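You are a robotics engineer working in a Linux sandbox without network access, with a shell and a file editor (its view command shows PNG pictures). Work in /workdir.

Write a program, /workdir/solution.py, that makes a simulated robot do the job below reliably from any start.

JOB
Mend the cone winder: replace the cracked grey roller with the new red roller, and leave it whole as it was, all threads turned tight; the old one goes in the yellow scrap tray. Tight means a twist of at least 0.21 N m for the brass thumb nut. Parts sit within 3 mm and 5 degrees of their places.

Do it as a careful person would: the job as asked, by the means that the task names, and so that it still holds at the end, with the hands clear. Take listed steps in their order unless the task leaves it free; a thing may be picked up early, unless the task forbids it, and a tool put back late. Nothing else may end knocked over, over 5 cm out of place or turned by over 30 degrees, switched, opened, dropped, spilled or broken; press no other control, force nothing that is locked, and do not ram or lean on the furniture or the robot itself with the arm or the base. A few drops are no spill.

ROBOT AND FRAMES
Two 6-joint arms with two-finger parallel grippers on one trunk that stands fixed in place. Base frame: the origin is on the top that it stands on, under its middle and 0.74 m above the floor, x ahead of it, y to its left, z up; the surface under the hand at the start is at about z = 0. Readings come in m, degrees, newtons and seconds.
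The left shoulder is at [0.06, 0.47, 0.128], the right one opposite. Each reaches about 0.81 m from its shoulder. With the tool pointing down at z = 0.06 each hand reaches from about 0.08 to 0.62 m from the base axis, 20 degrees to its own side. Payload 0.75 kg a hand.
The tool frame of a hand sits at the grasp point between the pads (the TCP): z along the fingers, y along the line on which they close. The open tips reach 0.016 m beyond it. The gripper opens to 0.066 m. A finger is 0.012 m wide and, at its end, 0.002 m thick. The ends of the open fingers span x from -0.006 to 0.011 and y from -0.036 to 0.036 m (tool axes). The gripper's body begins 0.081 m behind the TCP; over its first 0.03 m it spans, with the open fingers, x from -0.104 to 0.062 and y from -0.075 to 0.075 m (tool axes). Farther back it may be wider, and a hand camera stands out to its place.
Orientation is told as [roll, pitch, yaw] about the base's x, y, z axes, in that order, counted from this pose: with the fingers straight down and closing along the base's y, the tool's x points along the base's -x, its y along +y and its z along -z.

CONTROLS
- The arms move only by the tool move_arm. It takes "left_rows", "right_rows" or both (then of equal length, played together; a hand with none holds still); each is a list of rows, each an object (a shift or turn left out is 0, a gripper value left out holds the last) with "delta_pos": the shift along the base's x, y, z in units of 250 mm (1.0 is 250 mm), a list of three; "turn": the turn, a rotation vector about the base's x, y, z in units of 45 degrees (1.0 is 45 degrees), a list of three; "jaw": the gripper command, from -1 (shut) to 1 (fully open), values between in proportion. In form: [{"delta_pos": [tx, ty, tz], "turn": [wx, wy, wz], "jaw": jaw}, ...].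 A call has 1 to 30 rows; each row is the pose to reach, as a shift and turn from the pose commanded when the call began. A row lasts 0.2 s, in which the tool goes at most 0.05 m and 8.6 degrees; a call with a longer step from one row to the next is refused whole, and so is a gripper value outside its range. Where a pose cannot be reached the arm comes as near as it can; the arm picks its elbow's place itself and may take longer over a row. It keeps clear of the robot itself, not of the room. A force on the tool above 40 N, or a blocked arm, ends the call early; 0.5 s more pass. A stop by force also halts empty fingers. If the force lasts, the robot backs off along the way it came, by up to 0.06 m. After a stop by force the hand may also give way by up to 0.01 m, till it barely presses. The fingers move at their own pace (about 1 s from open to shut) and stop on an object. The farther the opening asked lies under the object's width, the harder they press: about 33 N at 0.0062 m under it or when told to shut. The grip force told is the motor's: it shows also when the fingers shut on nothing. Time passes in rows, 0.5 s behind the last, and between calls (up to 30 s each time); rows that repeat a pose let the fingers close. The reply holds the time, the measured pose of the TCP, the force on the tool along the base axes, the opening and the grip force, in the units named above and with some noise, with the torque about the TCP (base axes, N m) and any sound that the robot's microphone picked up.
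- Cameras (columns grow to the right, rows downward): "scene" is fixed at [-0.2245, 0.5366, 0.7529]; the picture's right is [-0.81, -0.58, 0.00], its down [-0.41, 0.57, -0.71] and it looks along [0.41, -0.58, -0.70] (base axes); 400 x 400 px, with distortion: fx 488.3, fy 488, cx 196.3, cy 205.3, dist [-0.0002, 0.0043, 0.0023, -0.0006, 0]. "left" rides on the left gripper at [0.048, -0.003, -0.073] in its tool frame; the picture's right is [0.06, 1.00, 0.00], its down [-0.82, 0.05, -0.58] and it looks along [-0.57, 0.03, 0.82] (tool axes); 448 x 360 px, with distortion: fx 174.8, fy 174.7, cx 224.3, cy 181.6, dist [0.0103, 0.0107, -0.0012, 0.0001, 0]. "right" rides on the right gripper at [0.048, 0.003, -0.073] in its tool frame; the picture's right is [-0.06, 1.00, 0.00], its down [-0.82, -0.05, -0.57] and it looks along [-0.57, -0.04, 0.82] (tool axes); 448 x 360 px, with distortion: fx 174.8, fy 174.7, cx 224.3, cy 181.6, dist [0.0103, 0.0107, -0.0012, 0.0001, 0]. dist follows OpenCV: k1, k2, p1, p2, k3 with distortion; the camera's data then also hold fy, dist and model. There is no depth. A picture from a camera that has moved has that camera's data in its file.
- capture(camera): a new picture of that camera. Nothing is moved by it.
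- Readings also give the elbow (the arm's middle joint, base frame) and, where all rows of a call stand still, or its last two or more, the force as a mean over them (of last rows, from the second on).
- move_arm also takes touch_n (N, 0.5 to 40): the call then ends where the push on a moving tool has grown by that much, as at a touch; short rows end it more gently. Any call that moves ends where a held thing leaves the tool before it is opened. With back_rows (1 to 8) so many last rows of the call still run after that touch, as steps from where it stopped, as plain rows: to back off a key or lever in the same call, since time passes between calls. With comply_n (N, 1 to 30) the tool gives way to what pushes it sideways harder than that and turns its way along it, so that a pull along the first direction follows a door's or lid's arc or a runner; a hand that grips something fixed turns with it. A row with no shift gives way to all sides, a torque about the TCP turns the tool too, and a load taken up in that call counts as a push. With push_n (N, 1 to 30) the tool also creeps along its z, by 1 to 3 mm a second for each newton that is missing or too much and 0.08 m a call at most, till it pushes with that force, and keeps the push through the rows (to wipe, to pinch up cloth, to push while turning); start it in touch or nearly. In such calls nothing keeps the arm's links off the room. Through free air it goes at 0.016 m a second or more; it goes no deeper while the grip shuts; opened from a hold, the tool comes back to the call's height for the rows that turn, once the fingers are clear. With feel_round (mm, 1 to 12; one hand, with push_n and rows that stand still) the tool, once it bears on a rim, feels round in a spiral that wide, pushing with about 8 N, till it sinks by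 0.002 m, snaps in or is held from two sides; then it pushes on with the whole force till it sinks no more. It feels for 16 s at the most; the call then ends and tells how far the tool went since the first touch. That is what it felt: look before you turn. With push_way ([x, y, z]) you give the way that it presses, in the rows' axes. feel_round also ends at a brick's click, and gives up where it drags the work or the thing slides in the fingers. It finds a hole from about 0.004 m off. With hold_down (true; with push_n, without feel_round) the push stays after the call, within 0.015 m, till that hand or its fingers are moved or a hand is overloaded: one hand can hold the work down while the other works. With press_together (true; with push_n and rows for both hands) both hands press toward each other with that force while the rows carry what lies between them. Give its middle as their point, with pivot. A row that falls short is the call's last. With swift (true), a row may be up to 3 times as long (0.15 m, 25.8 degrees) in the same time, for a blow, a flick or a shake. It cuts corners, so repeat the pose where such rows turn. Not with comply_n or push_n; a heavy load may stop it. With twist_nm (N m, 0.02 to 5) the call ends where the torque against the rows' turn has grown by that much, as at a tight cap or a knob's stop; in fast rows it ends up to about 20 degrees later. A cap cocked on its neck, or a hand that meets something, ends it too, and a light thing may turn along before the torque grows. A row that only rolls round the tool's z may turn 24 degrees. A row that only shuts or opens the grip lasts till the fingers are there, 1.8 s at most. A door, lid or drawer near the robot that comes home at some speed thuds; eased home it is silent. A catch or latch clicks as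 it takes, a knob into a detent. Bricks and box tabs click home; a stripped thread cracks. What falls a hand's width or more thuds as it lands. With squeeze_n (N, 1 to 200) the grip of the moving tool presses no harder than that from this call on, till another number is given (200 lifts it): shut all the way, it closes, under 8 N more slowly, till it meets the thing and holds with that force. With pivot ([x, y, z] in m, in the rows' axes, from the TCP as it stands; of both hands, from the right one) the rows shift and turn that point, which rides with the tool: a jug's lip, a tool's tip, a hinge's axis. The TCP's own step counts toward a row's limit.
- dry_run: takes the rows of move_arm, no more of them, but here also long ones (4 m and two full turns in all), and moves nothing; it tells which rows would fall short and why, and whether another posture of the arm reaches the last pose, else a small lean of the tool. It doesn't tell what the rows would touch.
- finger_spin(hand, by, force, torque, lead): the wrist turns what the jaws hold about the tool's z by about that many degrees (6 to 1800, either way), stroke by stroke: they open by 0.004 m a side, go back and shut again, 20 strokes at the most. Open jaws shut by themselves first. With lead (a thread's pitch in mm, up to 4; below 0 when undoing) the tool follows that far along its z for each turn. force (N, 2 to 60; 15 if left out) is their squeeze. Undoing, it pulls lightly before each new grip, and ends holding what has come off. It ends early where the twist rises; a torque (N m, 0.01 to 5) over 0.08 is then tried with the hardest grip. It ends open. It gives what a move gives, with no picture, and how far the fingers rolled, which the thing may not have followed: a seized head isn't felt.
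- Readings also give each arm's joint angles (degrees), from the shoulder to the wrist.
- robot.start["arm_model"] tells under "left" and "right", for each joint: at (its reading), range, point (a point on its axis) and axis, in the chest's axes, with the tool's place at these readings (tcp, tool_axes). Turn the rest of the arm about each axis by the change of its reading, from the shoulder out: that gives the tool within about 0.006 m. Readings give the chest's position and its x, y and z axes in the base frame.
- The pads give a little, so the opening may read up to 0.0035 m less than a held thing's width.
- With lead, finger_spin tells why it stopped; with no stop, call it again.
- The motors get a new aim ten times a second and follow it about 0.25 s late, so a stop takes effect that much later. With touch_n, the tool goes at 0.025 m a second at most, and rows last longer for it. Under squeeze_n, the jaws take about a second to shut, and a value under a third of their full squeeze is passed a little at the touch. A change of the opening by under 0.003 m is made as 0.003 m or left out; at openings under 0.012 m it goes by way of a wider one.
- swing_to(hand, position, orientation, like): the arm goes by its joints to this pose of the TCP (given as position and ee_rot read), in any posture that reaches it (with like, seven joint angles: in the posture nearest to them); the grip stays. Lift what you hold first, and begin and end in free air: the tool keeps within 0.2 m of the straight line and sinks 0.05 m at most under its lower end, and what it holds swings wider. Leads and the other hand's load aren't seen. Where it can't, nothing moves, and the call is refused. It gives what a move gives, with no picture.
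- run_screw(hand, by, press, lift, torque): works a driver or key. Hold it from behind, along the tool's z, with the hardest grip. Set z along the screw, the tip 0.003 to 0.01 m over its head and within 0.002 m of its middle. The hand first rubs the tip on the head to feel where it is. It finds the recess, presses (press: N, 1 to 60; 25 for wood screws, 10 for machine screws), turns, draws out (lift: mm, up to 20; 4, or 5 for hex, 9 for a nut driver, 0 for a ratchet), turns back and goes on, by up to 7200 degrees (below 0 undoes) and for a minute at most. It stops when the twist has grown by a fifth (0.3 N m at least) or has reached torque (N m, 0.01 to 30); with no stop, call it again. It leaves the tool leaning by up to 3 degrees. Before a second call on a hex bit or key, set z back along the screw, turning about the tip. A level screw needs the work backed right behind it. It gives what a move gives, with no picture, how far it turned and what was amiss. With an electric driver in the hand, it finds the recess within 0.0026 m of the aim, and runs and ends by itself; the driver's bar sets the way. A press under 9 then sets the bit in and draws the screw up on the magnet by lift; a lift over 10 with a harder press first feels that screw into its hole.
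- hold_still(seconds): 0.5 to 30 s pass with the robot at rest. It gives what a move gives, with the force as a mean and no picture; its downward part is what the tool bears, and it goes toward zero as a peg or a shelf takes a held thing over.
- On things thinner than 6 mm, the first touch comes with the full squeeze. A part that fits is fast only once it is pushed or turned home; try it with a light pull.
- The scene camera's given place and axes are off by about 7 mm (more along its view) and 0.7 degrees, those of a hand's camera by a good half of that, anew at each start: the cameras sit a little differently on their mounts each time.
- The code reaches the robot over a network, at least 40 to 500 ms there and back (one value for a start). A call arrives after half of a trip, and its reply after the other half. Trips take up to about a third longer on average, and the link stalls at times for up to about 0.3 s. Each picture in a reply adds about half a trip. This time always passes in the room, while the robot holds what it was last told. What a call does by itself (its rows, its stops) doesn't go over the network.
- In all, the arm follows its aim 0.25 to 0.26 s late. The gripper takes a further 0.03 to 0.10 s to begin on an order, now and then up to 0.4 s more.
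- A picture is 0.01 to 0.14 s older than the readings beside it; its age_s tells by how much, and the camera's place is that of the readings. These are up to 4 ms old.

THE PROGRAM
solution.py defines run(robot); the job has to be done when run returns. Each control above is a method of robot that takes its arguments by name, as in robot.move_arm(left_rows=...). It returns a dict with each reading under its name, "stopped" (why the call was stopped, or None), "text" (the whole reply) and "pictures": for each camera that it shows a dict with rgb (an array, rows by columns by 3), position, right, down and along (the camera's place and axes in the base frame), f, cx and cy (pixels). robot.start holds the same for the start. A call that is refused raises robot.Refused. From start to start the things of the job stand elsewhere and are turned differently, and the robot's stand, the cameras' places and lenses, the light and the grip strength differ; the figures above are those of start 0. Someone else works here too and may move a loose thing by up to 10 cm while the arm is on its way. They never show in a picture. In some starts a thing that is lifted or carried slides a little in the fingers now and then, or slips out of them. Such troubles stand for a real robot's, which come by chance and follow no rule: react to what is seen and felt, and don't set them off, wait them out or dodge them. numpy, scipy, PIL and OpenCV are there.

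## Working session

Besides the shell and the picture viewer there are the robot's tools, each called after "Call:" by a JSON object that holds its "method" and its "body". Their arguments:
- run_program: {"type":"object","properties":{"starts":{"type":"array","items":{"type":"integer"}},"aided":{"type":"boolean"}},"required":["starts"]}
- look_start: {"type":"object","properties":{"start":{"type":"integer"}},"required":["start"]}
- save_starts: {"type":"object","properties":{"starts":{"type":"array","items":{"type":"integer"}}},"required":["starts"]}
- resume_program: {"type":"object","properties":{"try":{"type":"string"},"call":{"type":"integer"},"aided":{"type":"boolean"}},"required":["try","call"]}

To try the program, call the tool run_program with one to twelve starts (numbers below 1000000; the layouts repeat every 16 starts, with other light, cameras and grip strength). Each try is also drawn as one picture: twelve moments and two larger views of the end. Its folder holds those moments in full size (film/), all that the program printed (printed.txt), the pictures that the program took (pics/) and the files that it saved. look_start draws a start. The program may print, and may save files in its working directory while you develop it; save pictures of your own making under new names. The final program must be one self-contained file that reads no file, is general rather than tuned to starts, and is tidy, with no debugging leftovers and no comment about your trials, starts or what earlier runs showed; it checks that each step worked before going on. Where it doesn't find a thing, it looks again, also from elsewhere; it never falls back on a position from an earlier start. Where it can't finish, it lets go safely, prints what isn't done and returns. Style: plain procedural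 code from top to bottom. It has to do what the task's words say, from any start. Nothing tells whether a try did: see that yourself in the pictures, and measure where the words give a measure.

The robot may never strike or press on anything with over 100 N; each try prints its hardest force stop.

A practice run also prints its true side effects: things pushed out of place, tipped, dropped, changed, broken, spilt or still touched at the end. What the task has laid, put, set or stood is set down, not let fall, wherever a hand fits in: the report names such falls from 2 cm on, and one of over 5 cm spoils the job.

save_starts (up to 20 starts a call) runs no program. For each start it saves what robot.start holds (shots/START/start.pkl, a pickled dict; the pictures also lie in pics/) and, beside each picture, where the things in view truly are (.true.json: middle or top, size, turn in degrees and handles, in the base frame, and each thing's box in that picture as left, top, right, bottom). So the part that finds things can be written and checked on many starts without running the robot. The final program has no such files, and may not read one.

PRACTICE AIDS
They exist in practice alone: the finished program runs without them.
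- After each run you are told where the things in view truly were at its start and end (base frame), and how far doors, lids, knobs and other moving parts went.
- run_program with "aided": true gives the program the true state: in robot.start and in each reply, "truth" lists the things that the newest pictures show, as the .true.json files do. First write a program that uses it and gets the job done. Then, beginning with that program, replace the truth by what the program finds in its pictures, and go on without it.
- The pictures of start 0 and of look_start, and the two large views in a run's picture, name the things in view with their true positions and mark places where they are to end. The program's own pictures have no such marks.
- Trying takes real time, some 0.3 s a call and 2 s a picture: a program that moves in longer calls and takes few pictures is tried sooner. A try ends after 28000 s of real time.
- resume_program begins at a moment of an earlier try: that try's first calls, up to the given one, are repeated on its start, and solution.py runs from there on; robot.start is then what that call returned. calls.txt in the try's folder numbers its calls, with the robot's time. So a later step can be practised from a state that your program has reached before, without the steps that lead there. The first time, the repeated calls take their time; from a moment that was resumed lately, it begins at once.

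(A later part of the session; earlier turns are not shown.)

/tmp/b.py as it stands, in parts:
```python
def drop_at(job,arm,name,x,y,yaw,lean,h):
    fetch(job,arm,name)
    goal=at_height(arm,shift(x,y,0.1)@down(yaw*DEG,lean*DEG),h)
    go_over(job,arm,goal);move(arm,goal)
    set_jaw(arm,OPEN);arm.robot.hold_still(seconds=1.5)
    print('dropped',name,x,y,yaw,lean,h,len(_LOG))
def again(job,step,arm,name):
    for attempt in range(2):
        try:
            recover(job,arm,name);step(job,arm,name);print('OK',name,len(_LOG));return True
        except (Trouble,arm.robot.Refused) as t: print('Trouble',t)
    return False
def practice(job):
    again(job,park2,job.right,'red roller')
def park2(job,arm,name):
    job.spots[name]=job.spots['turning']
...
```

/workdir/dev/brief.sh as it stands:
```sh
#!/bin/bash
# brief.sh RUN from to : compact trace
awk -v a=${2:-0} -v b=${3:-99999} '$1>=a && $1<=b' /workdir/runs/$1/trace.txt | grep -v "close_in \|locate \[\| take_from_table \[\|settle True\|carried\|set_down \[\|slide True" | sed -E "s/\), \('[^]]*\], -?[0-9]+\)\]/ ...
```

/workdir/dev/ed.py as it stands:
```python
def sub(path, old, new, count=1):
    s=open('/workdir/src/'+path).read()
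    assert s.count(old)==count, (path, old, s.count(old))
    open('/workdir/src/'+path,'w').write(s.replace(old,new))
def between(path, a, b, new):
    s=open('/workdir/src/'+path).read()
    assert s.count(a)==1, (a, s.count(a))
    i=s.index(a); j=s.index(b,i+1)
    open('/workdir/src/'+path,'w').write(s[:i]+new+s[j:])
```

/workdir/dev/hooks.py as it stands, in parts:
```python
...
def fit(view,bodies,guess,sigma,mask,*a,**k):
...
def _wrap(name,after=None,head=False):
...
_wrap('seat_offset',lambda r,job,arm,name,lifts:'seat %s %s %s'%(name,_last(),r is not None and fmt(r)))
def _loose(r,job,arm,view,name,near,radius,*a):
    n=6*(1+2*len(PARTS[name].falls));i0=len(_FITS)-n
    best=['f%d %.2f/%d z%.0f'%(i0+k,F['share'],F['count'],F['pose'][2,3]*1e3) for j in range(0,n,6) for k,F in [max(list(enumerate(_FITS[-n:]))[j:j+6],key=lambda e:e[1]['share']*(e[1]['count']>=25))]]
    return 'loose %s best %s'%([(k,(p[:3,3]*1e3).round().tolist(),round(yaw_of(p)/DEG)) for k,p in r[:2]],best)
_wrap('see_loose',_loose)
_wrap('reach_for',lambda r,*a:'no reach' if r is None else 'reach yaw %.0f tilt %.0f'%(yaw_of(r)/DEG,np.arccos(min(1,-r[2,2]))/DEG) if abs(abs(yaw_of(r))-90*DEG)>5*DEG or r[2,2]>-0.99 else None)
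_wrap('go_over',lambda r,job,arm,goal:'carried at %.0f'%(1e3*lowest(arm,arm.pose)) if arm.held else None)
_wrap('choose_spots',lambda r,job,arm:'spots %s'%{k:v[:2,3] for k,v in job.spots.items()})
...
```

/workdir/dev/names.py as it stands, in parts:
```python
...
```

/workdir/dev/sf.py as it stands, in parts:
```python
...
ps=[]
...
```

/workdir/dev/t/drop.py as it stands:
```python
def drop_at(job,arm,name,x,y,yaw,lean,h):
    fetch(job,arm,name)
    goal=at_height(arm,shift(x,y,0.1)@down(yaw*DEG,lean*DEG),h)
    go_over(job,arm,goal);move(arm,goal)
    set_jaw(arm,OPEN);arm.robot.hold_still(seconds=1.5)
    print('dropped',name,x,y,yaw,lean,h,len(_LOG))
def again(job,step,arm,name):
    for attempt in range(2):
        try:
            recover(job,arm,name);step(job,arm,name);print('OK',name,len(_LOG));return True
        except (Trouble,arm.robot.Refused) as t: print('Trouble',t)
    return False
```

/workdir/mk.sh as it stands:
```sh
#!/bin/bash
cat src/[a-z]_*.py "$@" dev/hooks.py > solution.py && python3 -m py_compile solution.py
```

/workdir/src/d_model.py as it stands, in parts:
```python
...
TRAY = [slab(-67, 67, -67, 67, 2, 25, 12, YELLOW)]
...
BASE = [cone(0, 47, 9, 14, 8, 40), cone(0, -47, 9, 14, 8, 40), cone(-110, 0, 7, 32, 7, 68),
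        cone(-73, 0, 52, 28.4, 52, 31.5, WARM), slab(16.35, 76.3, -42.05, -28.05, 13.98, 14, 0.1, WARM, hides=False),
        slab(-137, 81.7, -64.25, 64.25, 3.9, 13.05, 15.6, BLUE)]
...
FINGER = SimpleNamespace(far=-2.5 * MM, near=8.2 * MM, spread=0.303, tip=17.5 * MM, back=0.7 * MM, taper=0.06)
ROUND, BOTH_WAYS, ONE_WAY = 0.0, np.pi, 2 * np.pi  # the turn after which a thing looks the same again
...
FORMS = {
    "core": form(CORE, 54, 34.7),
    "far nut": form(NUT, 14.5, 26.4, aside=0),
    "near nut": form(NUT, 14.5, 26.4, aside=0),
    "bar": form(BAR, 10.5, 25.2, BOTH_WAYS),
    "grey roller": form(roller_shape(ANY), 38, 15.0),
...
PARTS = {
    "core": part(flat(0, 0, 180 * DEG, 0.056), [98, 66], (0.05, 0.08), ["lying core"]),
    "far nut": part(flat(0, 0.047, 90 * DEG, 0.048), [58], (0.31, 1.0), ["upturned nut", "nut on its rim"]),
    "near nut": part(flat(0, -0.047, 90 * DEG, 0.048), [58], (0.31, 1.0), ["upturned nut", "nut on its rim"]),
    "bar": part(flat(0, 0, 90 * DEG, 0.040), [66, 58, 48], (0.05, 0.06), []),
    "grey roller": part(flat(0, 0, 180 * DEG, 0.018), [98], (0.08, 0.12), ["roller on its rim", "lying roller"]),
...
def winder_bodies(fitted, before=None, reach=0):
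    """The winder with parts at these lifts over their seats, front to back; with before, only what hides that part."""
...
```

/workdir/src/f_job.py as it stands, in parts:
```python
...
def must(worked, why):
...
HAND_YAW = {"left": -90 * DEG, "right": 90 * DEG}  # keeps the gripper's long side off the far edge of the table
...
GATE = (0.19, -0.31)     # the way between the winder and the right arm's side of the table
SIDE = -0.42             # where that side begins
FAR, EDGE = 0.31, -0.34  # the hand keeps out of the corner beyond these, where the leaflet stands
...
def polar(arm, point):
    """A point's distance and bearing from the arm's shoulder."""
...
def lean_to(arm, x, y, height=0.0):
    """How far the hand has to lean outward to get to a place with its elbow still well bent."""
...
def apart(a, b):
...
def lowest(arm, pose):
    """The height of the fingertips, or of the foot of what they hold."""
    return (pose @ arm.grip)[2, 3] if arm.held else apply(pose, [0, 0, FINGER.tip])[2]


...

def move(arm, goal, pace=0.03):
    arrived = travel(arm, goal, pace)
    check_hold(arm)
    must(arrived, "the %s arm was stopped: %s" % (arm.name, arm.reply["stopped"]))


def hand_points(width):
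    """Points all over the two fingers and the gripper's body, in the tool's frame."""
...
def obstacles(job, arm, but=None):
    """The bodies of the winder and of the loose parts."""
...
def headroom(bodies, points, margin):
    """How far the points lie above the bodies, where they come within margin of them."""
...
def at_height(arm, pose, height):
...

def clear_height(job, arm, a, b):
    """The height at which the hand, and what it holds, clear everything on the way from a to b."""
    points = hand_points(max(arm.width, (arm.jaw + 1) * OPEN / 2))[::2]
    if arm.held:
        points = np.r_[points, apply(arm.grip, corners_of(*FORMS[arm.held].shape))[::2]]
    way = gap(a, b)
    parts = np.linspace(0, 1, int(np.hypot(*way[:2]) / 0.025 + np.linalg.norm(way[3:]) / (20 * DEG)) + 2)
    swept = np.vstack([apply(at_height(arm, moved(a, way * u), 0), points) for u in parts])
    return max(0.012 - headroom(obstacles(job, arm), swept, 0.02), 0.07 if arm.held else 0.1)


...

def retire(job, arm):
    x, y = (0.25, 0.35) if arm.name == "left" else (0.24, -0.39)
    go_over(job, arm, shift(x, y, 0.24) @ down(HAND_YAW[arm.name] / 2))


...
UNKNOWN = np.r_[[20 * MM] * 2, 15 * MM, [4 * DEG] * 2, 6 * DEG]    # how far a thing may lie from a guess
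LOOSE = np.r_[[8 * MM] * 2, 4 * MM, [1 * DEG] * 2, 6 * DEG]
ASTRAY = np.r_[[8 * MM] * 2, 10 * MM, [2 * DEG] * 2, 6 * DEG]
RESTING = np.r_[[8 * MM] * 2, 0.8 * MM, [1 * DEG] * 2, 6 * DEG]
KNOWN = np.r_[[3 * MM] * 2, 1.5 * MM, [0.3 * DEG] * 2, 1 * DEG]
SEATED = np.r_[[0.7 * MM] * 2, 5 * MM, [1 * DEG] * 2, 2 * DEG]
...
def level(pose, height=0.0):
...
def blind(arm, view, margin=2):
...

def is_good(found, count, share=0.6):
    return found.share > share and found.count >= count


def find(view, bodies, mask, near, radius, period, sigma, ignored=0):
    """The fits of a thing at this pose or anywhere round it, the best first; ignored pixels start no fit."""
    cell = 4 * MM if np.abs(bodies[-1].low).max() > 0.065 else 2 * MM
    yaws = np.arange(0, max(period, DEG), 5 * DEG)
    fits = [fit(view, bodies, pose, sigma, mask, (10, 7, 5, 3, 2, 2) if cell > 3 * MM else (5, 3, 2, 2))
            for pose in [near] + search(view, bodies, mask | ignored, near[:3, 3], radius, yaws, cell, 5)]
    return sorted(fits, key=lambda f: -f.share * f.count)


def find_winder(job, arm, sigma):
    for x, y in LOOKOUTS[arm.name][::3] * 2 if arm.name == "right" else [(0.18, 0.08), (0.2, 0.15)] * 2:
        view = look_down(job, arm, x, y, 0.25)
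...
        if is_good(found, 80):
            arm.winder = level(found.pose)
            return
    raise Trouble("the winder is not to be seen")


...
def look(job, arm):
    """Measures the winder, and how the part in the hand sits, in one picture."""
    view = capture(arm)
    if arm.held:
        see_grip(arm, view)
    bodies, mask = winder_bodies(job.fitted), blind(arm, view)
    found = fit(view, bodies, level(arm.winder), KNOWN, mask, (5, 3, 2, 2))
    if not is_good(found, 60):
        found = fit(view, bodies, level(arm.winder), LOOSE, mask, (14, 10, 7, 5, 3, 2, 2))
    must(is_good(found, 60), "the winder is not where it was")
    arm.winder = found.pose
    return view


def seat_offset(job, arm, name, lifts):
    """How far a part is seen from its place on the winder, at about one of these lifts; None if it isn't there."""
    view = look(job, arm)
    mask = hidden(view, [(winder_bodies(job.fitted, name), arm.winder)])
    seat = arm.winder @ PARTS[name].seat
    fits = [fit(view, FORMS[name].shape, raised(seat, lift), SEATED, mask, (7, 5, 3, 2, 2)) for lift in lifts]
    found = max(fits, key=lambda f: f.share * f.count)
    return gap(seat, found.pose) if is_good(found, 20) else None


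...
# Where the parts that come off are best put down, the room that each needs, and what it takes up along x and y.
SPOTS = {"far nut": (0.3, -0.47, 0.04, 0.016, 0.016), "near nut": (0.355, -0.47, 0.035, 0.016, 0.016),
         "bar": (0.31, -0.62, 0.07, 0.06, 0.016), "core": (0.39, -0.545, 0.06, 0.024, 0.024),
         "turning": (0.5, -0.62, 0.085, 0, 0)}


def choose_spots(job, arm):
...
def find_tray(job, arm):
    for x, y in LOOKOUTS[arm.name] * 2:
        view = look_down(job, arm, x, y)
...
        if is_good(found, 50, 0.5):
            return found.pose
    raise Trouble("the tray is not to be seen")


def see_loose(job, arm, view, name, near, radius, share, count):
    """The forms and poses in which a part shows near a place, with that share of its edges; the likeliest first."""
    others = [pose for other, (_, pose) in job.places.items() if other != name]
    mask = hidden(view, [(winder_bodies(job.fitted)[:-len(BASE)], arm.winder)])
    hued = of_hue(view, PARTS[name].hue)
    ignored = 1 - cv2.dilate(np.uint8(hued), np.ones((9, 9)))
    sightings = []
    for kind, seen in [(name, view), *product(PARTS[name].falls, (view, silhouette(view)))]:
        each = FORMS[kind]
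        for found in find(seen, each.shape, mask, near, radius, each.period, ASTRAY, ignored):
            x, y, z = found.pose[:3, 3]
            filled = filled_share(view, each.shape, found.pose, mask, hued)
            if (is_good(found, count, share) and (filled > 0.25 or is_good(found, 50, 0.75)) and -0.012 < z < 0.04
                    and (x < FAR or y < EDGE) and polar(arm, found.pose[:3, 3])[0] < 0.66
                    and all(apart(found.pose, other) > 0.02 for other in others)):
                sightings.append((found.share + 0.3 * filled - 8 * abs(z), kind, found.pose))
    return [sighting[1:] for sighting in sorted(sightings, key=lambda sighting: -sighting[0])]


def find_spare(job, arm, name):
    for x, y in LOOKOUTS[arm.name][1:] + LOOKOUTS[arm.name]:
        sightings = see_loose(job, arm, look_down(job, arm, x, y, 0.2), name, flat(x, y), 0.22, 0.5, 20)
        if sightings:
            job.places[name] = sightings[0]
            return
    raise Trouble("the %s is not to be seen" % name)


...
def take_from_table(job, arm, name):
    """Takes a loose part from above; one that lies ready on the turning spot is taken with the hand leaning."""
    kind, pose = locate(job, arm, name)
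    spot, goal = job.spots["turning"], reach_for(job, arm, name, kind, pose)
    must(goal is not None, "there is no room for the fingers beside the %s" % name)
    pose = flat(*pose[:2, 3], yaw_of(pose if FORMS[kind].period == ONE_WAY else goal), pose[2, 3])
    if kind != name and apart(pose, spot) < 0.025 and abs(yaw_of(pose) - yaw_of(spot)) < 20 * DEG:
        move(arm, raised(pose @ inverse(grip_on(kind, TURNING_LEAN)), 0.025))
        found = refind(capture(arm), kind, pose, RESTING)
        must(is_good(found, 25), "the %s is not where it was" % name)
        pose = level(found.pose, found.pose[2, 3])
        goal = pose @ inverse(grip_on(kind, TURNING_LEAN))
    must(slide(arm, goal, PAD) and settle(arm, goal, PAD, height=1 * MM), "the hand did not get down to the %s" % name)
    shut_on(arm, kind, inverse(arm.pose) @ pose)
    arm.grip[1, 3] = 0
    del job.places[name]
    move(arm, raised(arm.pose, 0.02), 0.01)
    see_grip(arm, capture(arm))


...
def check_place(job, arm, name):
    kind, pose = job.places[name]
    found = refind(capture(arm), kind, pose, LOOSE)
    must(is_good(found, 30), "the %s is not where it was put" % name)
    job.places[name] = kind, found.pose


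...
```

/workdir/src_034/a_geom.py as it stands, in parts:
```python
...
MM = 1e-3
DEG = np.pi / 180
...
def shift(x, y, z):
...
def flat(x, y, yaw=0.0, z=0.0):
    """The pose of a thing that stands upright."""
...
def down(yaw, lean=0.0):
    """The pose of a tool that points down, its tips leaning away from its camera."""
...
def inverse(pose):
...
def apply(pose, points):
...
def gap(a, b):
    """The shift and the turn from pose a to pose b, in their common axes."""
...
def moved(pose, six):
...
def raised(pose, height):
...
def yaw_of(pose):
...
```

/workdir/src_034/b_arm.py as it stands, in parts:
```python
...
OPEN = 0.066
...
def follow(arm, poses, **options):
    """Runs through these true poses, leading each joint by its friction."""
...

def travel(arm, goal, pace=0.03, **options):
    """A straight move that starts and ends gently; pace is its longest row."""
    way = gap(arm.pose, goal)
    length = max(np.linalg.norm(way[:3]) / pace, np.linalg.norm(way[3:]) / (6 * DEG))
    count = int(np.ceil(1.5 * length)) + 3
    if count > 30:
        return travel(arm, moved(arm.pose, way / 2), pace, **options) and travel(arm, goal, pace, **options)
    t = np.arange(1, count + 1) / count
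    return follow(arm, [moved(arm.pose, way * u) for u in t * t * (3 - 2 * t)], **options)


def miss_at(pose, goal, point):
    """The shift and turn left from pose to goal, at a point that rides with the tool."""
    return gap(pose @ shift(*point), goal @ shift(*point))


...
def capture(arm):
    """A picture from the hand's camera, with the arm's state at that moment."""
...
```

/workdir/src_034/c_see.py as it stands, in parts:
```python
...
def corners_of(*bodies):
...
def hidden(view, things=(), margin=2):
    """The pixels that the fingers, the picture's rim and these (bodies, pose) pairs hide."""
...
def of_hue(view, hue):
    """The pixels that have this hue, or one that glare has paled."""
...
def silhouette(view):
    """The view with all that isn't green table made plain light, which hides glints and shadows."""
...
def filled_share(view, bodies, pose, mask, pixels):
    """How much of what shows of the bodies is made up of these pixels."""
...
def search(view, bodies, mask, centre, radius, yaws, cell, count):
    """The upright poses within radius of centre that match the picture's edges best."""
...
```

View /workdir/pics/m.png

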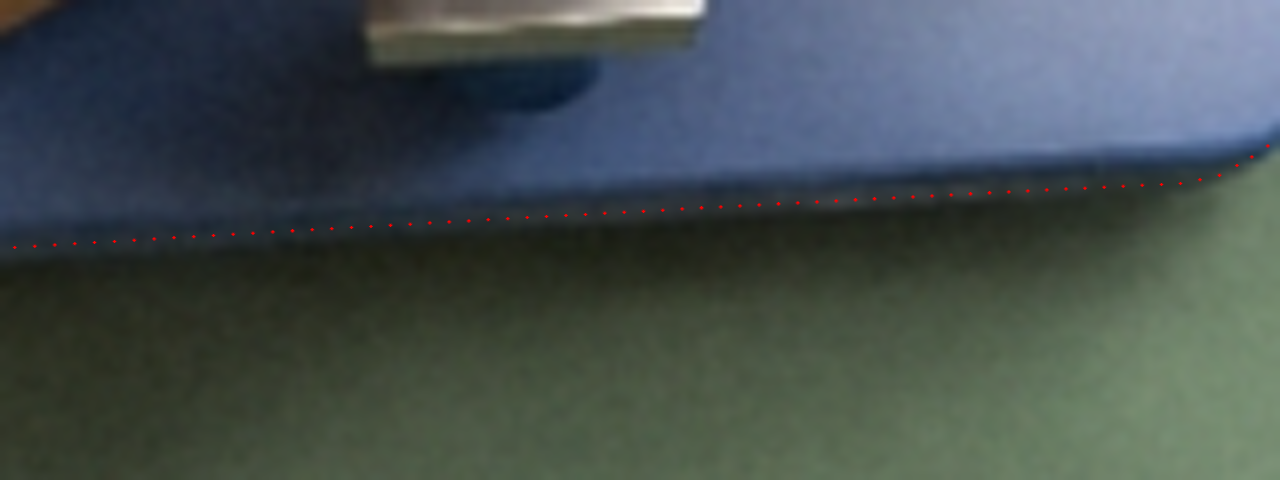

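```bash
cd /workdir && python3 - <<'E'
exec(open('dev/ed.py').read())
between('b_arm.py','def travel(','def miss_at(','''def travel(arm, goals, pace):
    """Goes through these poses, starting and ending each call gently; pace is the longest row."""
    poses = [arm.pose, *goals]
    ways = np.array([gap(a, b) for a, b in zip(poses, goals)])
    ends = np.r_[0, np.linalg.norm(ways.reshape(-1, 2, 3) / [[pace], [6 * DEG]], axis=2).max(1).cumsum()]
    calls = int(ends[-1] / 18) + 1
    t = np.linspace(0, 1, int(1.5 * ends[-1] / calls) + 5)[1:]
    for call in range(calls):
        marks = np.interp((call + t * t * (3 - 2 * t)) * ends[-1] / calls, ends, range(len(ends)))
        legs = np.minimum(marks.astype(int), len(ways) - 1)
        if not follow(arm, [moved(poses[k], ways[k] * (mark - k)) for k, mark in zip(legs, marks)]):
            return False
    return True


''')
sub('f_job.py','''def move(arm, goal, pace=0.03):
    arrived = travel(arm, goal, pace)
''','''def move(arm, *goals, pace=0.03):
    arrived = travel(arm, goals, pace)
''')
between('f_job.py','def clear_height(','def retire(','''def waypoints(arm, goal):
    """Closely spaced poses on the way to the goal."""
    stops = [arm.pose, goal]
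    if arm.name == "right" and (arm.pose[1, 3] < SIDE) != (goal[1, 3] < SIDE):
        stops.insert(1, shift(*GATE, goal[2, 3]) @ down(HAND_YAW["right"]))
    for k in reversed(range(1, len(stops))):
        a, b = stops[k - 1:k + 1]
        if abs(yaw_of(a) - yaw_of(b)) > 150 * DEG:  # the wrist can't roll right round
            stops.insert(k, shift(*(a + b)[:3, 3] / 2) @ down((yaw_of(a) + yaw_of(b)) / 2))
    poses = stops[:1]
    for a, b in zip(stops, stops[1:]):
        way = gap(a, b)
        count = int(max(np.hypot(*way[:2]) / 0.02, np.linalg.norm(way[3:]) / (12 * DEG))) + 1
        poses += [moved(a, way * (k + 1) / count) for k in range(count)]
    return poses


def go_over(job, arm, goal):
    """Goes to the goal, or above it where it lies low; a part is carried no higher than it has to be."""
    poses, bodies = waypoints(arm, goal), obstacles(job, arm)
    points = hand_points(max(arm.width, (arm.jaw + 1) * OPEN / 2))[::2]
    if arm.held:
        points = np.r_[points, apply(arm.grip, corners_of(*FORMS[arm.held].shape))[::2]]
    ends = [lowest(arm, arm.pose), lowest(arm, goal)]
    needs = [0.012 - headroom(bodies, apply(at_height(arm, pose, 0), points), 0.02) for pose in poses]
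    needs = np.maximum(ndimage.maximum_filter1d(needs, 3), 0.03 if arm.held else max(0.1, min(ends)))
    needs[[0, -1]] = np.maximum(needs[[0, -1]], ends)
    steps = np.arange(len(poses))
    heights = (needs - 0.02 * np.abs(steps - steps[:, None])).max(1)
    if heights[0] > ends[0] + 5 * MM:
        move(arm, at_height(arm, arm.pose, heights[0]), pace=0.015)
    move(arm, *[at_height(arm, pose, height) for pose, height in zip(poses[1:], heights[1:])])


def look_down(job, arm, x, y, height=0.22):
    """A picture from above a place, or from as near as the leaflet and the robot itself allow."""
    if x > FAR - 0.04 and y > EDGE - 0.12:
        x, y = (x, EDGE - 0.12) if y < EDGE else (FAR - 0.04, y)
    x = max(x, np.interp(abs(y), [0.1, 0.2, 0.3, 0.38], [0.15, 0.06, 0.06, 0.21]))
    go_over(job, arm, shift(x, y, height) @ down(HAND_YAW[arm.name], lean_to(arm, x, y, height)))
    return capture(arm)


''')
import re
s=open('src/f_job.py').read()
s,n=re.subn(r'^(\s+move\(arm, .*), (0\.0\d+)\)$',r'\1, pace=\2)',s,flags=re.M);print(n)
open('src/f_job.py','w').write(s)
sub('f_job.py','''    if not is_good(found, 60):
        found = fit(view, bodies, level(arm.winder), LOOSE, mask, (14, 10, 7, 5, 3, 2, 2))
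    must(is_good(found, 60), "the winder is not where it was")
''','''    if not is_good(found, 60):
        found = best([found, fit(view, bodies, level(arm.winder), LOOSE, mask, (14, 10, 7, 5, 3, 2, 2))])
    must(is_good(found, 70, 0.48), "the winder is not where it was")
''')
sub('f_job.py','''def find(view, bodies''','''def best(fits):
    return max(fits, key=lambda found: found.share * found.count)


def find(view, bodies''')
sub('f_job.py','''    """The fits of a thing at this pose or anywhere round it, the best first; ignored pixels start no fit."""''','''    """The fits of a thing at this pose and all round it; ignored pixels start no fit."""''')
sub('f_job.py','''    fits = [fit(view, bodies, pose, sigma, mask, (10, 7, 5, 3, 2, 2) if cell > 3 * MM else (5, 3, 2, 2))
            for pose in [near] + search(view, bodies, mask | ignored, near[:3, 3], radius, yaws, cell, 5)]
    return sorted(fits, key=lambda f: -f.share * f.count)
''','''    return [fit(view, bodies, pose, sigma, mask, (10, 7, 5, 3, 2, 2) if cell > 3 * MM else (5, 3, 2, 2))
            for pose in [near] + search(view, bodies, mask | ignored, near[:3, 3], radius, yaws, cell, 5)]
''')
sub('f_job.py','found = find(view, winder_bodies(job.fitted), blind(arm, view, 6), flat(x, y), 0.3, ONE_WAY, sigma)[0]','found = best(find(view, winder_bodies(job.fitted), blind(arm, view, 6), flat(x, y), 0.3, ONE_WAY, sigma))')
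sub('f_job.py','found = find(view, TRAY, blind(arm, view, 3), flat(x, y), 0.22, np.pi / 2, LOOSE)[0]','found = best(find(view, TRAY, blind(arm, view, 3), flat(x, y), 0.22, np.pi / 2, LOOSE))')
sub('f_job.py','''    fits = [fit(view, FORMS[name].shape, raised(seat, lift), SEATED, mask, (7, 5, 3, 2, 2)) for lift in lifts]
    found = max(fits, key=lambda f: f.share * f.count)
''','''    found = best(fit(view, FORMS[name].shape, raised(seat, lift), SEATED, mask, (7, 5, 3, 2, 2)) for lift in lifts)
''')
between('f_job.py','def see_loose(','def find_spare(','''def off_deck(arm, pose):
    """How far a loose part is seen from resting on the table, the winder's base or its crank wheel."""
    x, y, z = apply(inverse(arm.winder), pose[:3, 3])
    off_base, off_wheel = max(abs(x + 0.028) - 0.109, abs(y) - 0.064), np.hypot(x + 0.073, y) - 0.052
    under = [off_base > 0, off_base < 0.008 and off_wheel > 0, off_wheel < 0.02]
    return np.abs(z - DECKS[under]).min()


def is_vacant(job, arm, name, pose):
    """Whether a place lies within reach, and clear of the leaflet, the robot's pole and the other parts."""
    x, y = pose[:2, 3]
    return ((x < FAR or y < EDGE) and np.hypot(x, y) > 0.06 and polar(arm, pose[:3, 3])[0] < 0.66
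            and all(apart(pose, at) > 0.02 for other, (_, at) in job.places.items() if other != name))


def see_loose(job, arm, view, name, near, radius, share, count):
    """The forms and poses in which a part shows near a place, with that share of its edges; the likeliest first."""
    mask = hidden(view, [(winder_bodies(job.fitted)[:-len(BASE)], arm.winder)])
    hued = of_hue(view, PARTS[name].hue)
    ignored = 1 - cv2.dilate(np.uint8(hued), np.ones((9, 9)))
    areas = [(level(near, DECKS[0]), radius)]
    if apart(near, arm.winder) < radius + 0.14:
        areas += [(level(near, deck), radius) if radius < 0.1 else (arm.winder @ shift(-0.028, 0, deck), 0.12)
                  for deck in DECKS[1:]]
    sightings = []
    for (kind, seen), area in product([(name, view), *product(PARTS[name].falls, (view, silhouette(view)))], areas):
        for found in find(seen, FORMS[kind].shape, mask, *area, FORMS[kind].period, LOOSE, ignored):
            filled, off = filled_share(view, FORMS[kind].shape, found.pose, mask, hued), off_deck(arm, found.pose)
            if (is_good(found, count, share) and (filled > 0.25 or is_good(found, 50, 0.75)) and off < 0.012
                    and is_vacant(job, arm, name, found.pose)):
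                sightings.append((found.share + 0.3 * filled - 12 * off, kind, found.pose))
    return [sighting[1:] for sighting in sorted(sightings, key=lambda sighting: -sighting[0])]


''')
sub('f_job.py','''         "turning": (0.5, -0.62, 0.085, 0, 0)}
''','''         "turning": (0.5, -0.62, 0.085, 0, 0)}
DECKS = np.array([2, 14, 32]) * MM  # the heights of the table or what lies flat on it, the base and the crank wheel
''')
sub('f_job.py','ASTRAY = np.r_[[8 * MM] * 2, 10 * MM, [2 * DEG] * 2, 6 * DEG]\n','')
sub('f_job.py','LOOSE = np.r_[[8 * MM] * 2, 4 * MM, [1 * DEG] * 2, 6 * DEG]','LOOSE = np.r_[[8 * MM] * 2, 4 * MM, [1.5 * DEG] * 2, 6 * DEG]')
sub('f_job.py','''        must(is_good(found, 25), "the %s is not where it was" % name)
        pose = level(found.pose, found.pose[2, 3])
''','''        must(is_good(found, 15, 0.4), "the %s is not where it was" % name)
        pose = level(found.pose, found.pose[2, 3])
''')
sub('f_job.py','''{"far nut": (0.3, -0.47, 0.04, 0.016, 0.016), "near nut": (0.355, -0.47, 0.035, 0.016, 0.016),
         "bar": (0.31, -0.62, 0.07, 0.06, 0.016), "core": (0.39, -0.545,''','''{"far nut": (0.3, -0.485, 0.04, 0.016, 0.016), "near nut": (0.355, -0.485, 0.035, 0.016, 0.016),
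         "bar": (0.3, -0.625, 0.07, 0.06, 0.016), "core": (0.395, -0.56,''')
s=open('dev/hooks.py').read()
i=s.index('def _loose(');j=s.index("_wrap('see_loose'")
s=s[:i]+'''def _loose(r,job,arm,view,name,near,radius,*a):
    idx=[k for k,F in enumerate(_FITS) if F['call']==_FITS[-1]['call']]
    def tag(p):
        k=[k for k in idx if _FITS[k]['pose'] is p];return 'f%d %.2f/%d'%(k[0],_FITS[k[0]]['share'],_FITS[k[0]]['count']) if k else ''
    top=sorted(idx,key=lambda k:-_FITS[k]['share']*min(_FITS[k]['count'],30))[:2]
    return 'loose %s %s'%('; '.join('%s %s %d %s'%(k,(p[:3,3]*1e3).round().astype(int),round(yaw_of(p)/DEG),tag(p)) for k,p in r[:2]),'' if r else 'none, best '+str(['%s %s'%(tag(_FITS[k]['pose']),(_FITS[k]['pose'][:3,3]*1e3).round().astype(int)) for k in top]))
'''+s[j:]
open('dev/hooks.py','w').write(s)
E
grep -n "move(" src/f_job.py | grep -v "def \|go_over"; python3 dev/names.py; python3 dev/resume.py 037_start2 | grep " 565 \| 571 "; python3 dev/resume.py 037_start5 | grep " 497 "; python3 dev/resume.py 037_start6 | grep " 293 "
```

```text
5
119:        move(arm, at_height(arm, arm.pose, heights[0]), pace=0.015)
120:    move(arm, *[at_height(arm, pose, height) for pose, height in zip(poses[1:], heights[1:])])
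233:            move(arm, raised(arm.pose, 0.03))
234:        move(arm, goal @ down(side * roll * DEG, lean * DEG))
369:        move(arm, raised(goal, above))
432:        move(arm, raised(pose @ inverse(grip_on(kind, TURNING_LEAN)), 0.025))
441:    move(arm, raised(arm.pose, 0.02), pace=0.01)
448:    move(arm, raised(spot, 0.02) @ inverse(arm.grip), pace=0.02)
450:    move(arm, raised(spot, 0.008) @ inverse(arm.grip), pace=0.005)
454:    move(arm, raised(arm.pose, 0.035), pace=0.01)
503:    move(arm, on_winder(arm, name, grip, lift + 0.03, yaw))
565:        move(arm, on_winder(arm, name, arm.grip, 0.022), pace=0.02)
undefined set() unused set() long []
49 565 recover near nut None ['bar', 'grey roller']
50 571 park None None ['bar', 'grey roller']
51 571 take_from_table None None ['bar', 'grey roller']
52 571 locate None None ['bar', 'grey roller']
53 571 close_in None None ['bar', 'grey roller']
24 497 recover None grey roller []
15 293 recover far nut None ['near nut', 'bar', 'grey roller']
```

```bash
cd /workdir && python3 - <<'E'
exec(open('dev/ed.py').read())
sub('f_job.py','''    """The height of the fingertips, or of the foot of what they hold."""
    return (pose @ arm.grip)[2, 3] if arm.held else apply(pose, [0, 0, FINGER.tip])[2]
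''','''    """The height of the fingertips, or of the underside of what they hold."""
    if arm.held:
        return apply(pose @ arm.grip, corners_of(*FORMS[arm.held].shape))[:, 2].min()
    return apply(pose, [0, 0, FINGER.tip])[2]
''')
E
cat > dev/t/res.sh <<'E'
#!/bin/bash
# res.sh RUN IDX step side name
cat /workdir/dev/t/drop.py > /tmp/b.py
cat >> /tmp/b.py <<X
def practice(job):
    again(job,$3,job.$4,'$5')
X
python3 /workdir/dev/resume.py $1 $2 /tmp/b.py
E
chmod +x dev/t/res.sh; dev/t/res.sh 037_start2 49 park right "near nut"
```

```text
resume at call 565 recover
```

Call:
{"method": "resume_program", "body": {"try": "037_start2", "call": 565}}

```text
start 2: the program ran to its end; ended at 1326 s after 108 calls; force stops 0; side effects: none; picture: runs/038_start2/film.png
truly, at the start (base frame, m): blue winder base middle [0.175, -0.07, 0.052], turned -71.0 degrees; crank wheel middle [0.161, -0.028, 0.043], turned -71.0 degrees; new red roller middle [0.112, -0.291, 0.03], turned -78.0 degrees; bridge bar middle [0.184, -0.096, 0.044], turned -71.0 degrees; cream winding core middle [0.184, -0.096, 0.099], turned -71.0 degrees; brass thumb nut middle [0.139, -0.112, 0.055], turned -71.0 degrees; brass thumb nut middle [0.228, -0.081, 0.055], turned -71.0 degrees; cracked grey roller middle [0.184, -0.096, 0.042], turned -71.0 degrees; scrap top [0.104, 0.259, 0.004], turned -129.0 degrees; blue towel middle [0.29, 0.516, 0.026], its own corners [[0.234, 0.43, 0.009], [0.267, 0.485, 0.001], [0.325, 0.6, 0.001], [0.23, 0.48, 0.014]], 16% lying open; cone winder leaflet middle [0.434, -0.06, 0.133], turned -84.0 degrees; spares board middle [0.112, -0.291, 0.003], turned -78.0 degrees; yellow scrap tray middle [0.104, 0.259, 0.013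], turned -129.0 degrees
truly, at the end (base frame, m): blue winder base middle [0.174, -0.072, 0.052], turned -72.0 degrees; crank wheel middle [0.16, -0.029, 0.043], turned -72.0 degrees; new red roller middle [0.112, -0.291, 0.03], turned -78.0 degrees; bridge bar middle [0.183, -0.098, 0.044], turned -72.0 degrees; cream winding core middle [0.387, -0.536, 0.043], turned -89.0 degrees; brass thumb nut middle [0.355, -0.466, 0.008], turned 158.0 degrees; brass thumb nut middle [0.3, -0.467, 0.008], turned 23.0 degrees; cracked grey roller middle [0.183, -0.098, 0.042], turned -72.0 degrees; scrap top [0.104, 0.259, 0.004], turned -129.0 degrees; blue towel middle [0.29, 0.516, 0.026], its own corners [[0.234, 0.43, 0.009], [0.267, 0.485, 0.001], [0.325, 0.6, 0.001], [0.23, 0.48, 0.014]], 16% lying open; yellow scrap tray middle [0.104, 0.259, 0.013], turned -129.0 degrees; spares board middle [0.112, -0.291, 0.003], turned -78.0 degrees; cone winder leaflet middle [0.434, -0.06, 0.133], turned -84.0 degrees
OK near nut 673
cpu 8.4 calls 673 pics 21
```

```bash
cd /workdir && dev/t/res.sh 037_start5 24 scrap left "grey roller"
```

```text
resume at call 497 recover
```

Call:
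{"method": "resume_program", "body": {"try": "037_start5", "call": 497}}

```text
start 5: the program ran to its end; ended at 1179 s after 94 calls; force stops 0; side effects: none; picture: runs/039_start5/film.png
truly, at the start (base frame, m): blue winder base middle [0.158, 0.001, 0.052], turned -75.0 degrees; crank wheel middle [0.146, 0.045, 0.043], turned -75.0 degrees; new red roller middle [0.165, -0.223, 0.03], turned -112.0 degrees; bridge bar middle [0.165, -0.025, 0.044], turned -75.0 degrees; cream winding core middle [0.165, -0.025, 0.099], turned -75.0 degrees; brass thumb nut middle [0.119, -0.037, 0.055], turned -75.0 degrees; brass thumb nut middle [0.21, -0.013, 0.055], turned -75.0 degrees; cracked grey roller middle [0.165, -0.025, 0.042], turned -75.0 degrees; scrap top [0.123, 0.271, 0.004], turned -84.0 degrees; cone winder leaflet middle [0.416, -0.078, 0.133], turned -78.0 degrees; spares board middle [0.165, -0.223, 0.003], turned -112.0 degrees; yellow scrap tray middle [0.123, 0.271, 0.013], turned -84.0 degrees
truly, at the end (base frame, m): blue winder base middle [0.157, 0.0, 0.052], turned -76.0 degrees; crank wheel middle [0.146, 0.044, 0.043], turned -75.0 degrees; new red roller middle [0.165, -0.223, 0.03], turned -112.0 degrees; bridge bar middle [0.371, -0.566, 0.004], turned -91.0 degrees; cream winding core middle [0.447, -0.497, 0.043], turned -90.0 degrees; brass thumb nut middle [0.361, -0.477, 0.008], turned -115.0 degrees; brass thumb nut middle [0.303, -0.476, 0.008], turned -113.0 degrees; cracked grey roller middle [0.108, 0.267, 0.023], turned 108.0 degrees; scrap top [0.123, 0.271, 0.004], turned -84.0 degrees; spares board middle [0.165, -0.223, 0.003], turned -112.0 degrees; cone winder leaflet middle [0.416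, -0.078, 0.133], turned -78.0 degrees; yellow scrap tray middle [0.123, 0.271, 0.013], turned -84.0 degrees
 539  XX check_place: the grey roller is not where it was put
Trouble the grey roller is not where it was put
 591    XX locate: the grey roller is not to be seen within reach
Trouble the grey roller is not to be seen within reach
cpu 30.6 calls 591 pics 27
```

```bash
cd /workdir && dev/t/res.sh 037_start6 15 park right "far nut"
```

```text
resume at call 293 recover
```

Call:
{"method": "resume_program", "body": {"try": "037_start6", "call": 293}}

```text
start 6: the program ran to its end; ended at 681 s after 60 calls; force stops 0; side effects: none; picture: runs/040_start6/film.png
truly, at the start (base frame, m): blue winder base middle [0.145, -0.085, 0.052], turned -82.0 degrees; crank wheel middle [0.139, -0.04, 0.043], turned -82.0 degrees; new red roller middle [0.038, -0.288, 0.03], turned -92.0 degrees; bridge bar middle [0.149, -0.112, 0.044], turned -82.0 degrees; cream winding core middle [0.149, -0.112, 0.099], turned -82.0 degrees; brass thumb nut middle [0.102, -0.118, 0.055], turned -82.0 degrees; brass thumb nut middle [0.195, -0.106, 0.055], turned -82.0 degrees; cracked grey roller middle [0.149, -0.112, 0.042], turned -82.0 degrees; scrap top [0.039, 0.25, 0.004], turned -85.0 degrees; blue towel middle [0.24, 0.516, 0.026], its own corners [[0.184, 0.43, 0.009], [0.217, 0.485, 0.001], [0.275, 0.6, 0.001], [0.18, 0.48, 0.014]], 16% lying open; cone winder leaflet middle [0.373, -0.115, 0.133], turned -87.0 degrees; spares board middle [0.038, -0.288, 0.003], turned -92.0 degrees
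truly, at the end (base frame, m): blue winder base middle [0.144, -0.086, 0.052], turned -83.0 degrees; crank wheel middle [0.139, -0.041, 0.043], turned -83.0 degrees; new red roller middle [0.038, -0.288, 0.03], turned -92.0 degrees; bridge bar middle [0.148, -0.113, 0.044], turned -83.0 degrees; cream winding core middle [0.395, -0.551, 0.043], turned -79.0 degrees; brass thumb nut middle [0.101, -0.119, 0.055], turned -83.0 degrees; brass thumb nut middle [0.196, -0.126, 0.027], turned 179.0 degrees; cracked grey roller middle [0.147, -0.113, 0.042], turned -82.0 degrees; scrap top [0.039, 0.25, 0.004], turned -85.0 degrees; blue towel middle [0.24, 0.516, 0.026], its own corners [[0.184, 0.43, 0.009], [0.217, 0.485, 0.001], [0.275, 0.6, 0.001], [0.18, 0.48, 0.014]], 16% lying open; yellow scrap tray middle [0.039, 0.25, 0.013], turned -85.0 degrees; cone winder leaflet middle [0.373, -0.115, 0.133], turned -87.0 degrees; spares board middle [0.038, -0.288, 0.003], turned -92.0 degrees
 324    XX locate: the far nut is not to be seen within reach
Trouble the far nut is not to be seen within reach
 353    XX locate: the far nut is not to be seen within reach
Trouble the far nut is not to be seen within reach
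cpu 23.6 calls 353 pics 28
```

```bash
cd /workdir && dev/brief.sh 039_start5 500 592 200 | head -40; dev/brief.sh 040_start6 295 325 200
```

```text
 500 look f0 0.95/253 W [163.9 -30.6 0.3 | 0.0 0.1 -76.5]
 502 look f1 0.96/311 W [164.1 -30.6 0.2 | -0.0 0.1 -76.5]
 502 seat grey roller f3 0.16/11 False
 502 scrap [grey roller]
 506 loose roller on its rim [164 -18 29] -81 f40 0.55/32; roller on its rim [163 -14 28] 95 f42 0.62/52 
 507 reach yaw -81 tilt 0
 509 loose roller on its rim [163 -13 29] 94 f131 0.56/49 
 512 loose roller on its rim [164 -17 26] 95 f222 0.68/69; roller on its rim [163 -14 28] 95 f220 0.64/67 
 513 reach yaw -85 tilt 0
 526 took roller on its rim f280 0.63/67 grip [0.1 0.5 -0.7 | 1.2 0.1 179.7] w 38.1
 536 slide False [0.2 -0.6 -9.3 | 0.1 0.2 0.1] w 38.1 F [ 2 0 15] b 6.7 Tz 0.11
 539 XX check_place: the grey roller is not where it was put
 539 recover [grey roller]
 539 scrap [grey roller]
 544 loose roller on its rim [126 269 4] -162 f298 0.83/54; roller on its rim [130 270 5] 18 f299 0.61/41 
 545 reach yaw 18 tilt 0
 549 loose roller on its rim [126 269 4] -161 f331 0.62/58; roller on its rim [126 269 4] -161 f328 0.55/52 
 550 reach yaw 19 tilt 0
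 552 loose none, best [f358 0.62/70 [126 269 4], f361 0.46/48 [134 273 1]]
 556 loose roller on its rim [130 270 4] 17 f401 0.65/34; roller on its rim [129 270 4] 15 f400 0.60/31 
 558 loose roller on its rim [130 270 4] 18 f479 0.62/35; roller on its rim [130 270 4] 18 f478 0.62/35 
 559 reach yaw 18 tilt 0
 563 loose roller on its rim [126 269 3] -162 f511 0.63/59; roller on its rim [129 270 6] 18 f508 0.61/50 
 564 reach yaw 18 tilt 0
 566 loose none, best [f538 0.59/67 [126 269 4], f551 0.42/45 [132 271 2]]
 570 loose roller on its rim [127 265 2] -161 f570 0.58/44 
 571 reach yaw 19 tilt 0
 575 loose none, best [f598 0.71/67 [126 269 4], f600 0.65/60 [126 269 4]]
 579 loose roller on its rim [130 270 4] 18 f641 0.56/32; grey roller [149 -48 17] 0 f629 0.46/12 
 581 loose none, best [f758 0.39/22 [152 -57 15], f777 0.33/26 [133 -28 14]]
 583 loose roller on its rim [303 107 3] 33 f809 0.43/16 
 585 loose none, best [f851 0.33/19 [299 89 0], f854 0.32/19 [303 93 2]]
 587 loose lying roller [145 -62 15] 19 f925 0.56/15; lying roller [152 -81 14] 124 f924 0.41/12 
 589 loose none, best [f987 0.45/45 [131 -82 35], f1017 0.41/39 [158 -85 16]]
 591 loose none, best [f1073 0.37/23 [135 -58 38], f1061 0.36/23 [131 -39 1]]
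 591 XX locate: the grey roller is not to be seen within reach
 296 look f0 0.96/249 W [135.8 -110.6 0.2 | -0.2 0.2 -81.5]
 298 look f1 0.96/277 W [135.9 -110.6 0.1 | -0.2 0.2 -81.5]
 298 seat far nut f4 0.19/14 False
 298 park [far nut]
 300 loose far nut [ 174 -116 14] 0 f15 0.54/15 
 300 no reach
 303 loose nut on its rim [ 185 -122 14] 91 f157 0.92/11; nut on its rim [ 186 -120 2] 90 f153 0.85/11 
 305 loose none, best [f240 0.81/13 [ 185 -124 2], f239 0.80/12 [ 185 -124 2]]
 307 loose none, best [f293 0.36/8 [ -5 -239 2], f300 0.24/9 [ -31 -262 3]]
 309 loose none, best [f365 0.48/15 [ 78 -252 14], f383 0.48/15 [ 78 -252 14]]
 311 loose nut on its rim [ 76 -240 2] 87 f468 0.42/13; nut on its rim [ 0 -239 2] 87 f469 0.41/15 
 313 loose none, best [f545 0.47/15 [119 2 16], f514 0.36/19 [147 23 14]]
 316 loose none, best [f640 0.60/18 [184 -43 14], f629 0.52/13 [182 -17 2]]
 318 loose nut on its rim [117 16 13] 6 f727 0.88/14; nut on its rim [122 -10 34] 7 f732 0.71/12 
 320 loose none, best [f765 0.46/27 [144 25 15], f771 0.39/25 [144 21 30]]
 322 loose none, best [f863 0.47/14 [ 79 -331 2], f869 0.47/14 [ 79 -331 2]]
 324 loose none, best [f875 0.00/0 [ 330 -500 2], f876 0.00/0 [ 110 -720 2]]
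 324 XX locate: the far nut is not to be seen within reach
 324 recover [far nut]
 324 park [far nut]
```

```bash
cd /workdir && python3 dev/sf.py 039_start5 -z 80 f222 f280 f283 f298 f358 f598 && cp pics/m.png pics/a.png && python3 dev/sf.py 040_start6 -z 50 f15 f157 f240 && python3 -c "
import cv2,numpy as np
a=cv2.imread('pics/a.png');b=cv2.imread('pics/m.png');cv2.imwrite('pics/m.png',cv2.resize(np.vstack([a,b]),None,fx=0.8,fy=0.8,interpolation=cv2.INTER_AREA))"
```

```text
(no output)
```

View /workdir/pics/m.png

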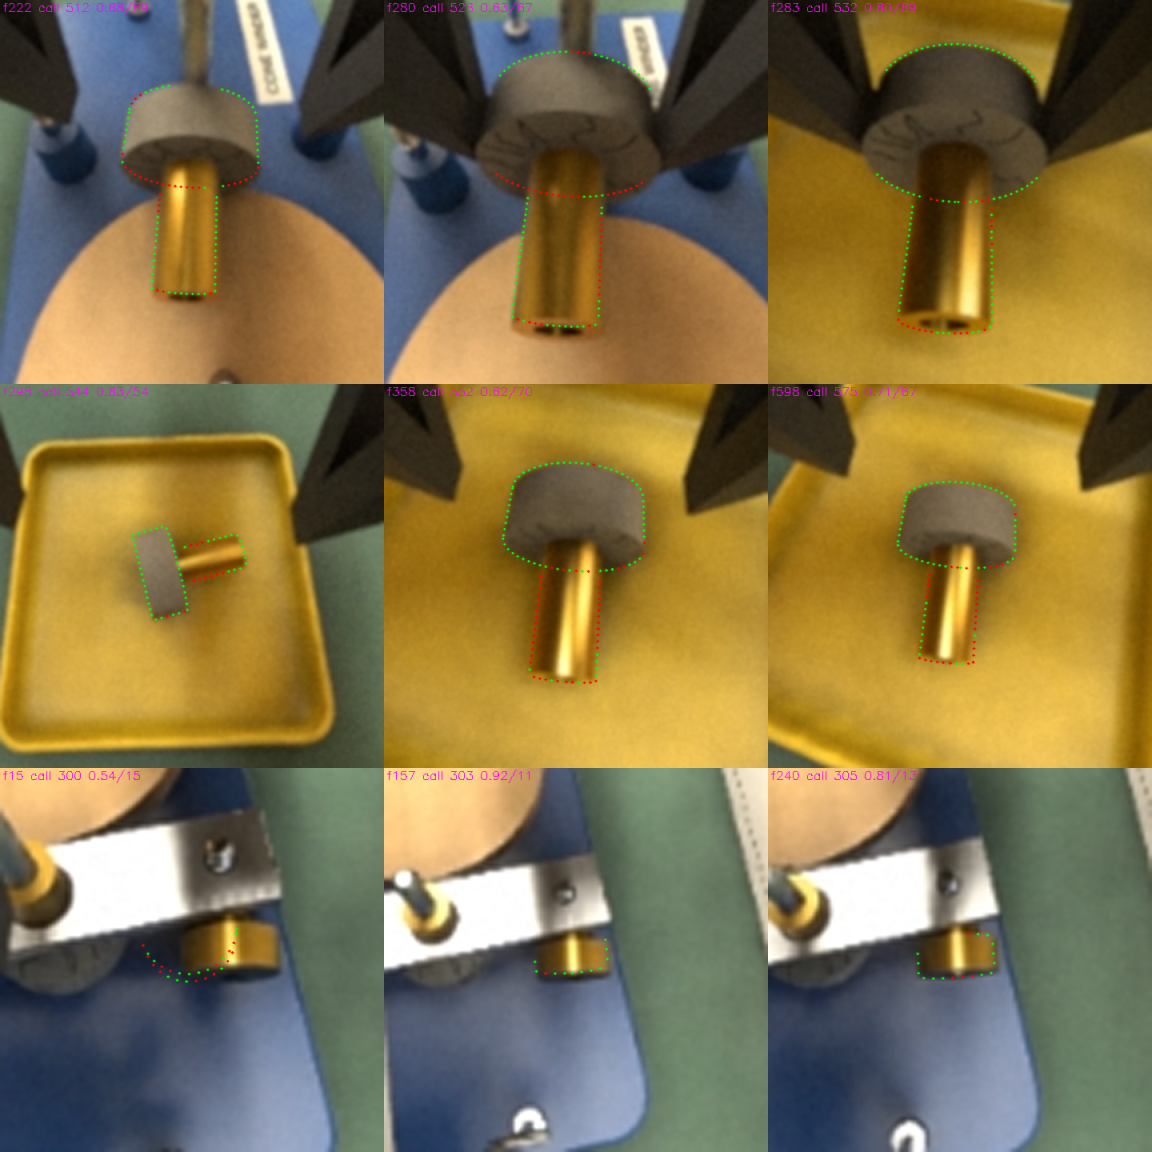

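```bash
cd /workdir && python3 - <<'E'
exec(open('dev/ed.py').read())
sub('f_job.py','''def is_good(found, count, share=0.6):
    return found.share > share and found.count >= count
''','''def is_good(found, count, share=0.6):
    """Whether that share of a fit's edges match, and that many of them; fewer do where the share is higher."""
    return found.share > share and found.share * found.count >= share * count
''')
sub('f_job.py','is_good(found, 50, 0.75))','is_good(found, 55, 0.55))')
sub('f_job.py','''    must(is_good(found, 30), "the %s is not where it was put"''','''    must(is_good(found, 30, 0.45), "the %s is not where it was put"''')
E
dev/t/res.sh 037_start6 15 park right "far nut"
```

```text
resume at call 293 recover
```

Call:
{"method": "resume_program", "body": {"try": "037_start6", "call": 293}}

```text
start 6: the program ran to its end; ended at 681 s after 59 calls; force stops 0; side effects: none; picture: runs/041_start6/film.png
truly, at the start (base frame, m): blue winder base middle [0.145, -0.085, 0.052], turned -82.0 degrees; crank wheel middle [0.139, -0.04, 0.043], turned -82.0 degrees; new red roller middle [0.038, -0.288, 0.03], turned -92.0 degrees; bridge bar middle [0.149, -0.112, 0.044], turned -82.0 degrees; cream winding core middle [0.149, -0.112, 0.099], turned -82.0 degrees; brass thumb nut middle [0.102, -0.118, 0.055], turned -82.0 degrees; brass thumb nut middle [0.195, -0.106, 0.055], turned -82.0 degrees; cracked grey roller middle [0.149, -0.112, 0.042], turned -82.0 degrees; scrap top [0.039, 0.25, 0.004], turned -85.0 degrees; blue towel middle [0.24, 0.516, 0.026], its own corners [[0.184, 0.43, 0.009], [0.217, 0.485, 0.001], [0.275, 0.6, 0.001], [0.18, 0.48, 0.014]], 16% lying open; cone winder leaflet middle [0.373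, -0.115, 0.133], turned -87.0 degrees; spares board middle [0.038, -0.288, 0.003], turned -92.0 degrees
truly, at the end (base frame, m): blue winder base middle [0.144, -0.086, 0.052], turned -83.0 degrees; crank wheel middle [0.139, -0.041, 0.043], turned -83.0 degrees; new red roller middle [0.038, -0.288, 0.03], turned -92.0 degrees; bridge bar middle [0.148, -0.113, 0.044], turned -83.0 degrees; cream winding core middle [0.395, -0.551, 0.043], turned -79.0 degrees; brass thumb nut middle [0.101, -0.119, 0.055], turned -83.0 degrees; brass thumb nut middle [0.196, -0.126, 0.027], turned 179.0 degrees; cracked grey roller middle [0.147, -0.113, 0.042], turned -82.0 degrees; scrap top [0.039, 0.25, 0.004], turned -85.0 degrees; blue towel middle [0.24, 0.516, 0.026], its own corners [[0.184, 0.43, 0.009], [0.217, 0.485, 0.001], [0.275, 0.6, 0.001], [0.18, 0.48, 0.014]], 16% lying open; yellow scrap tray middle [0.039, 0.25, 0.013], turned -85.0 degrees; cone winder leaflet middle [0.373, -0.115, 0.133], turned -87.0 degrees; spares board middle [0.038, -0.288, 0.003], turned -92.0 degrees
 326    XX locate: the far nut is not to be seen within reach
Trouble the far nut is not to be seen within reach
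 352    XX locate: the far nut is not to be seen within reach
Trouble the far nut is not to be seen within reach
cpu 24.0 calls 352 pics 27
```

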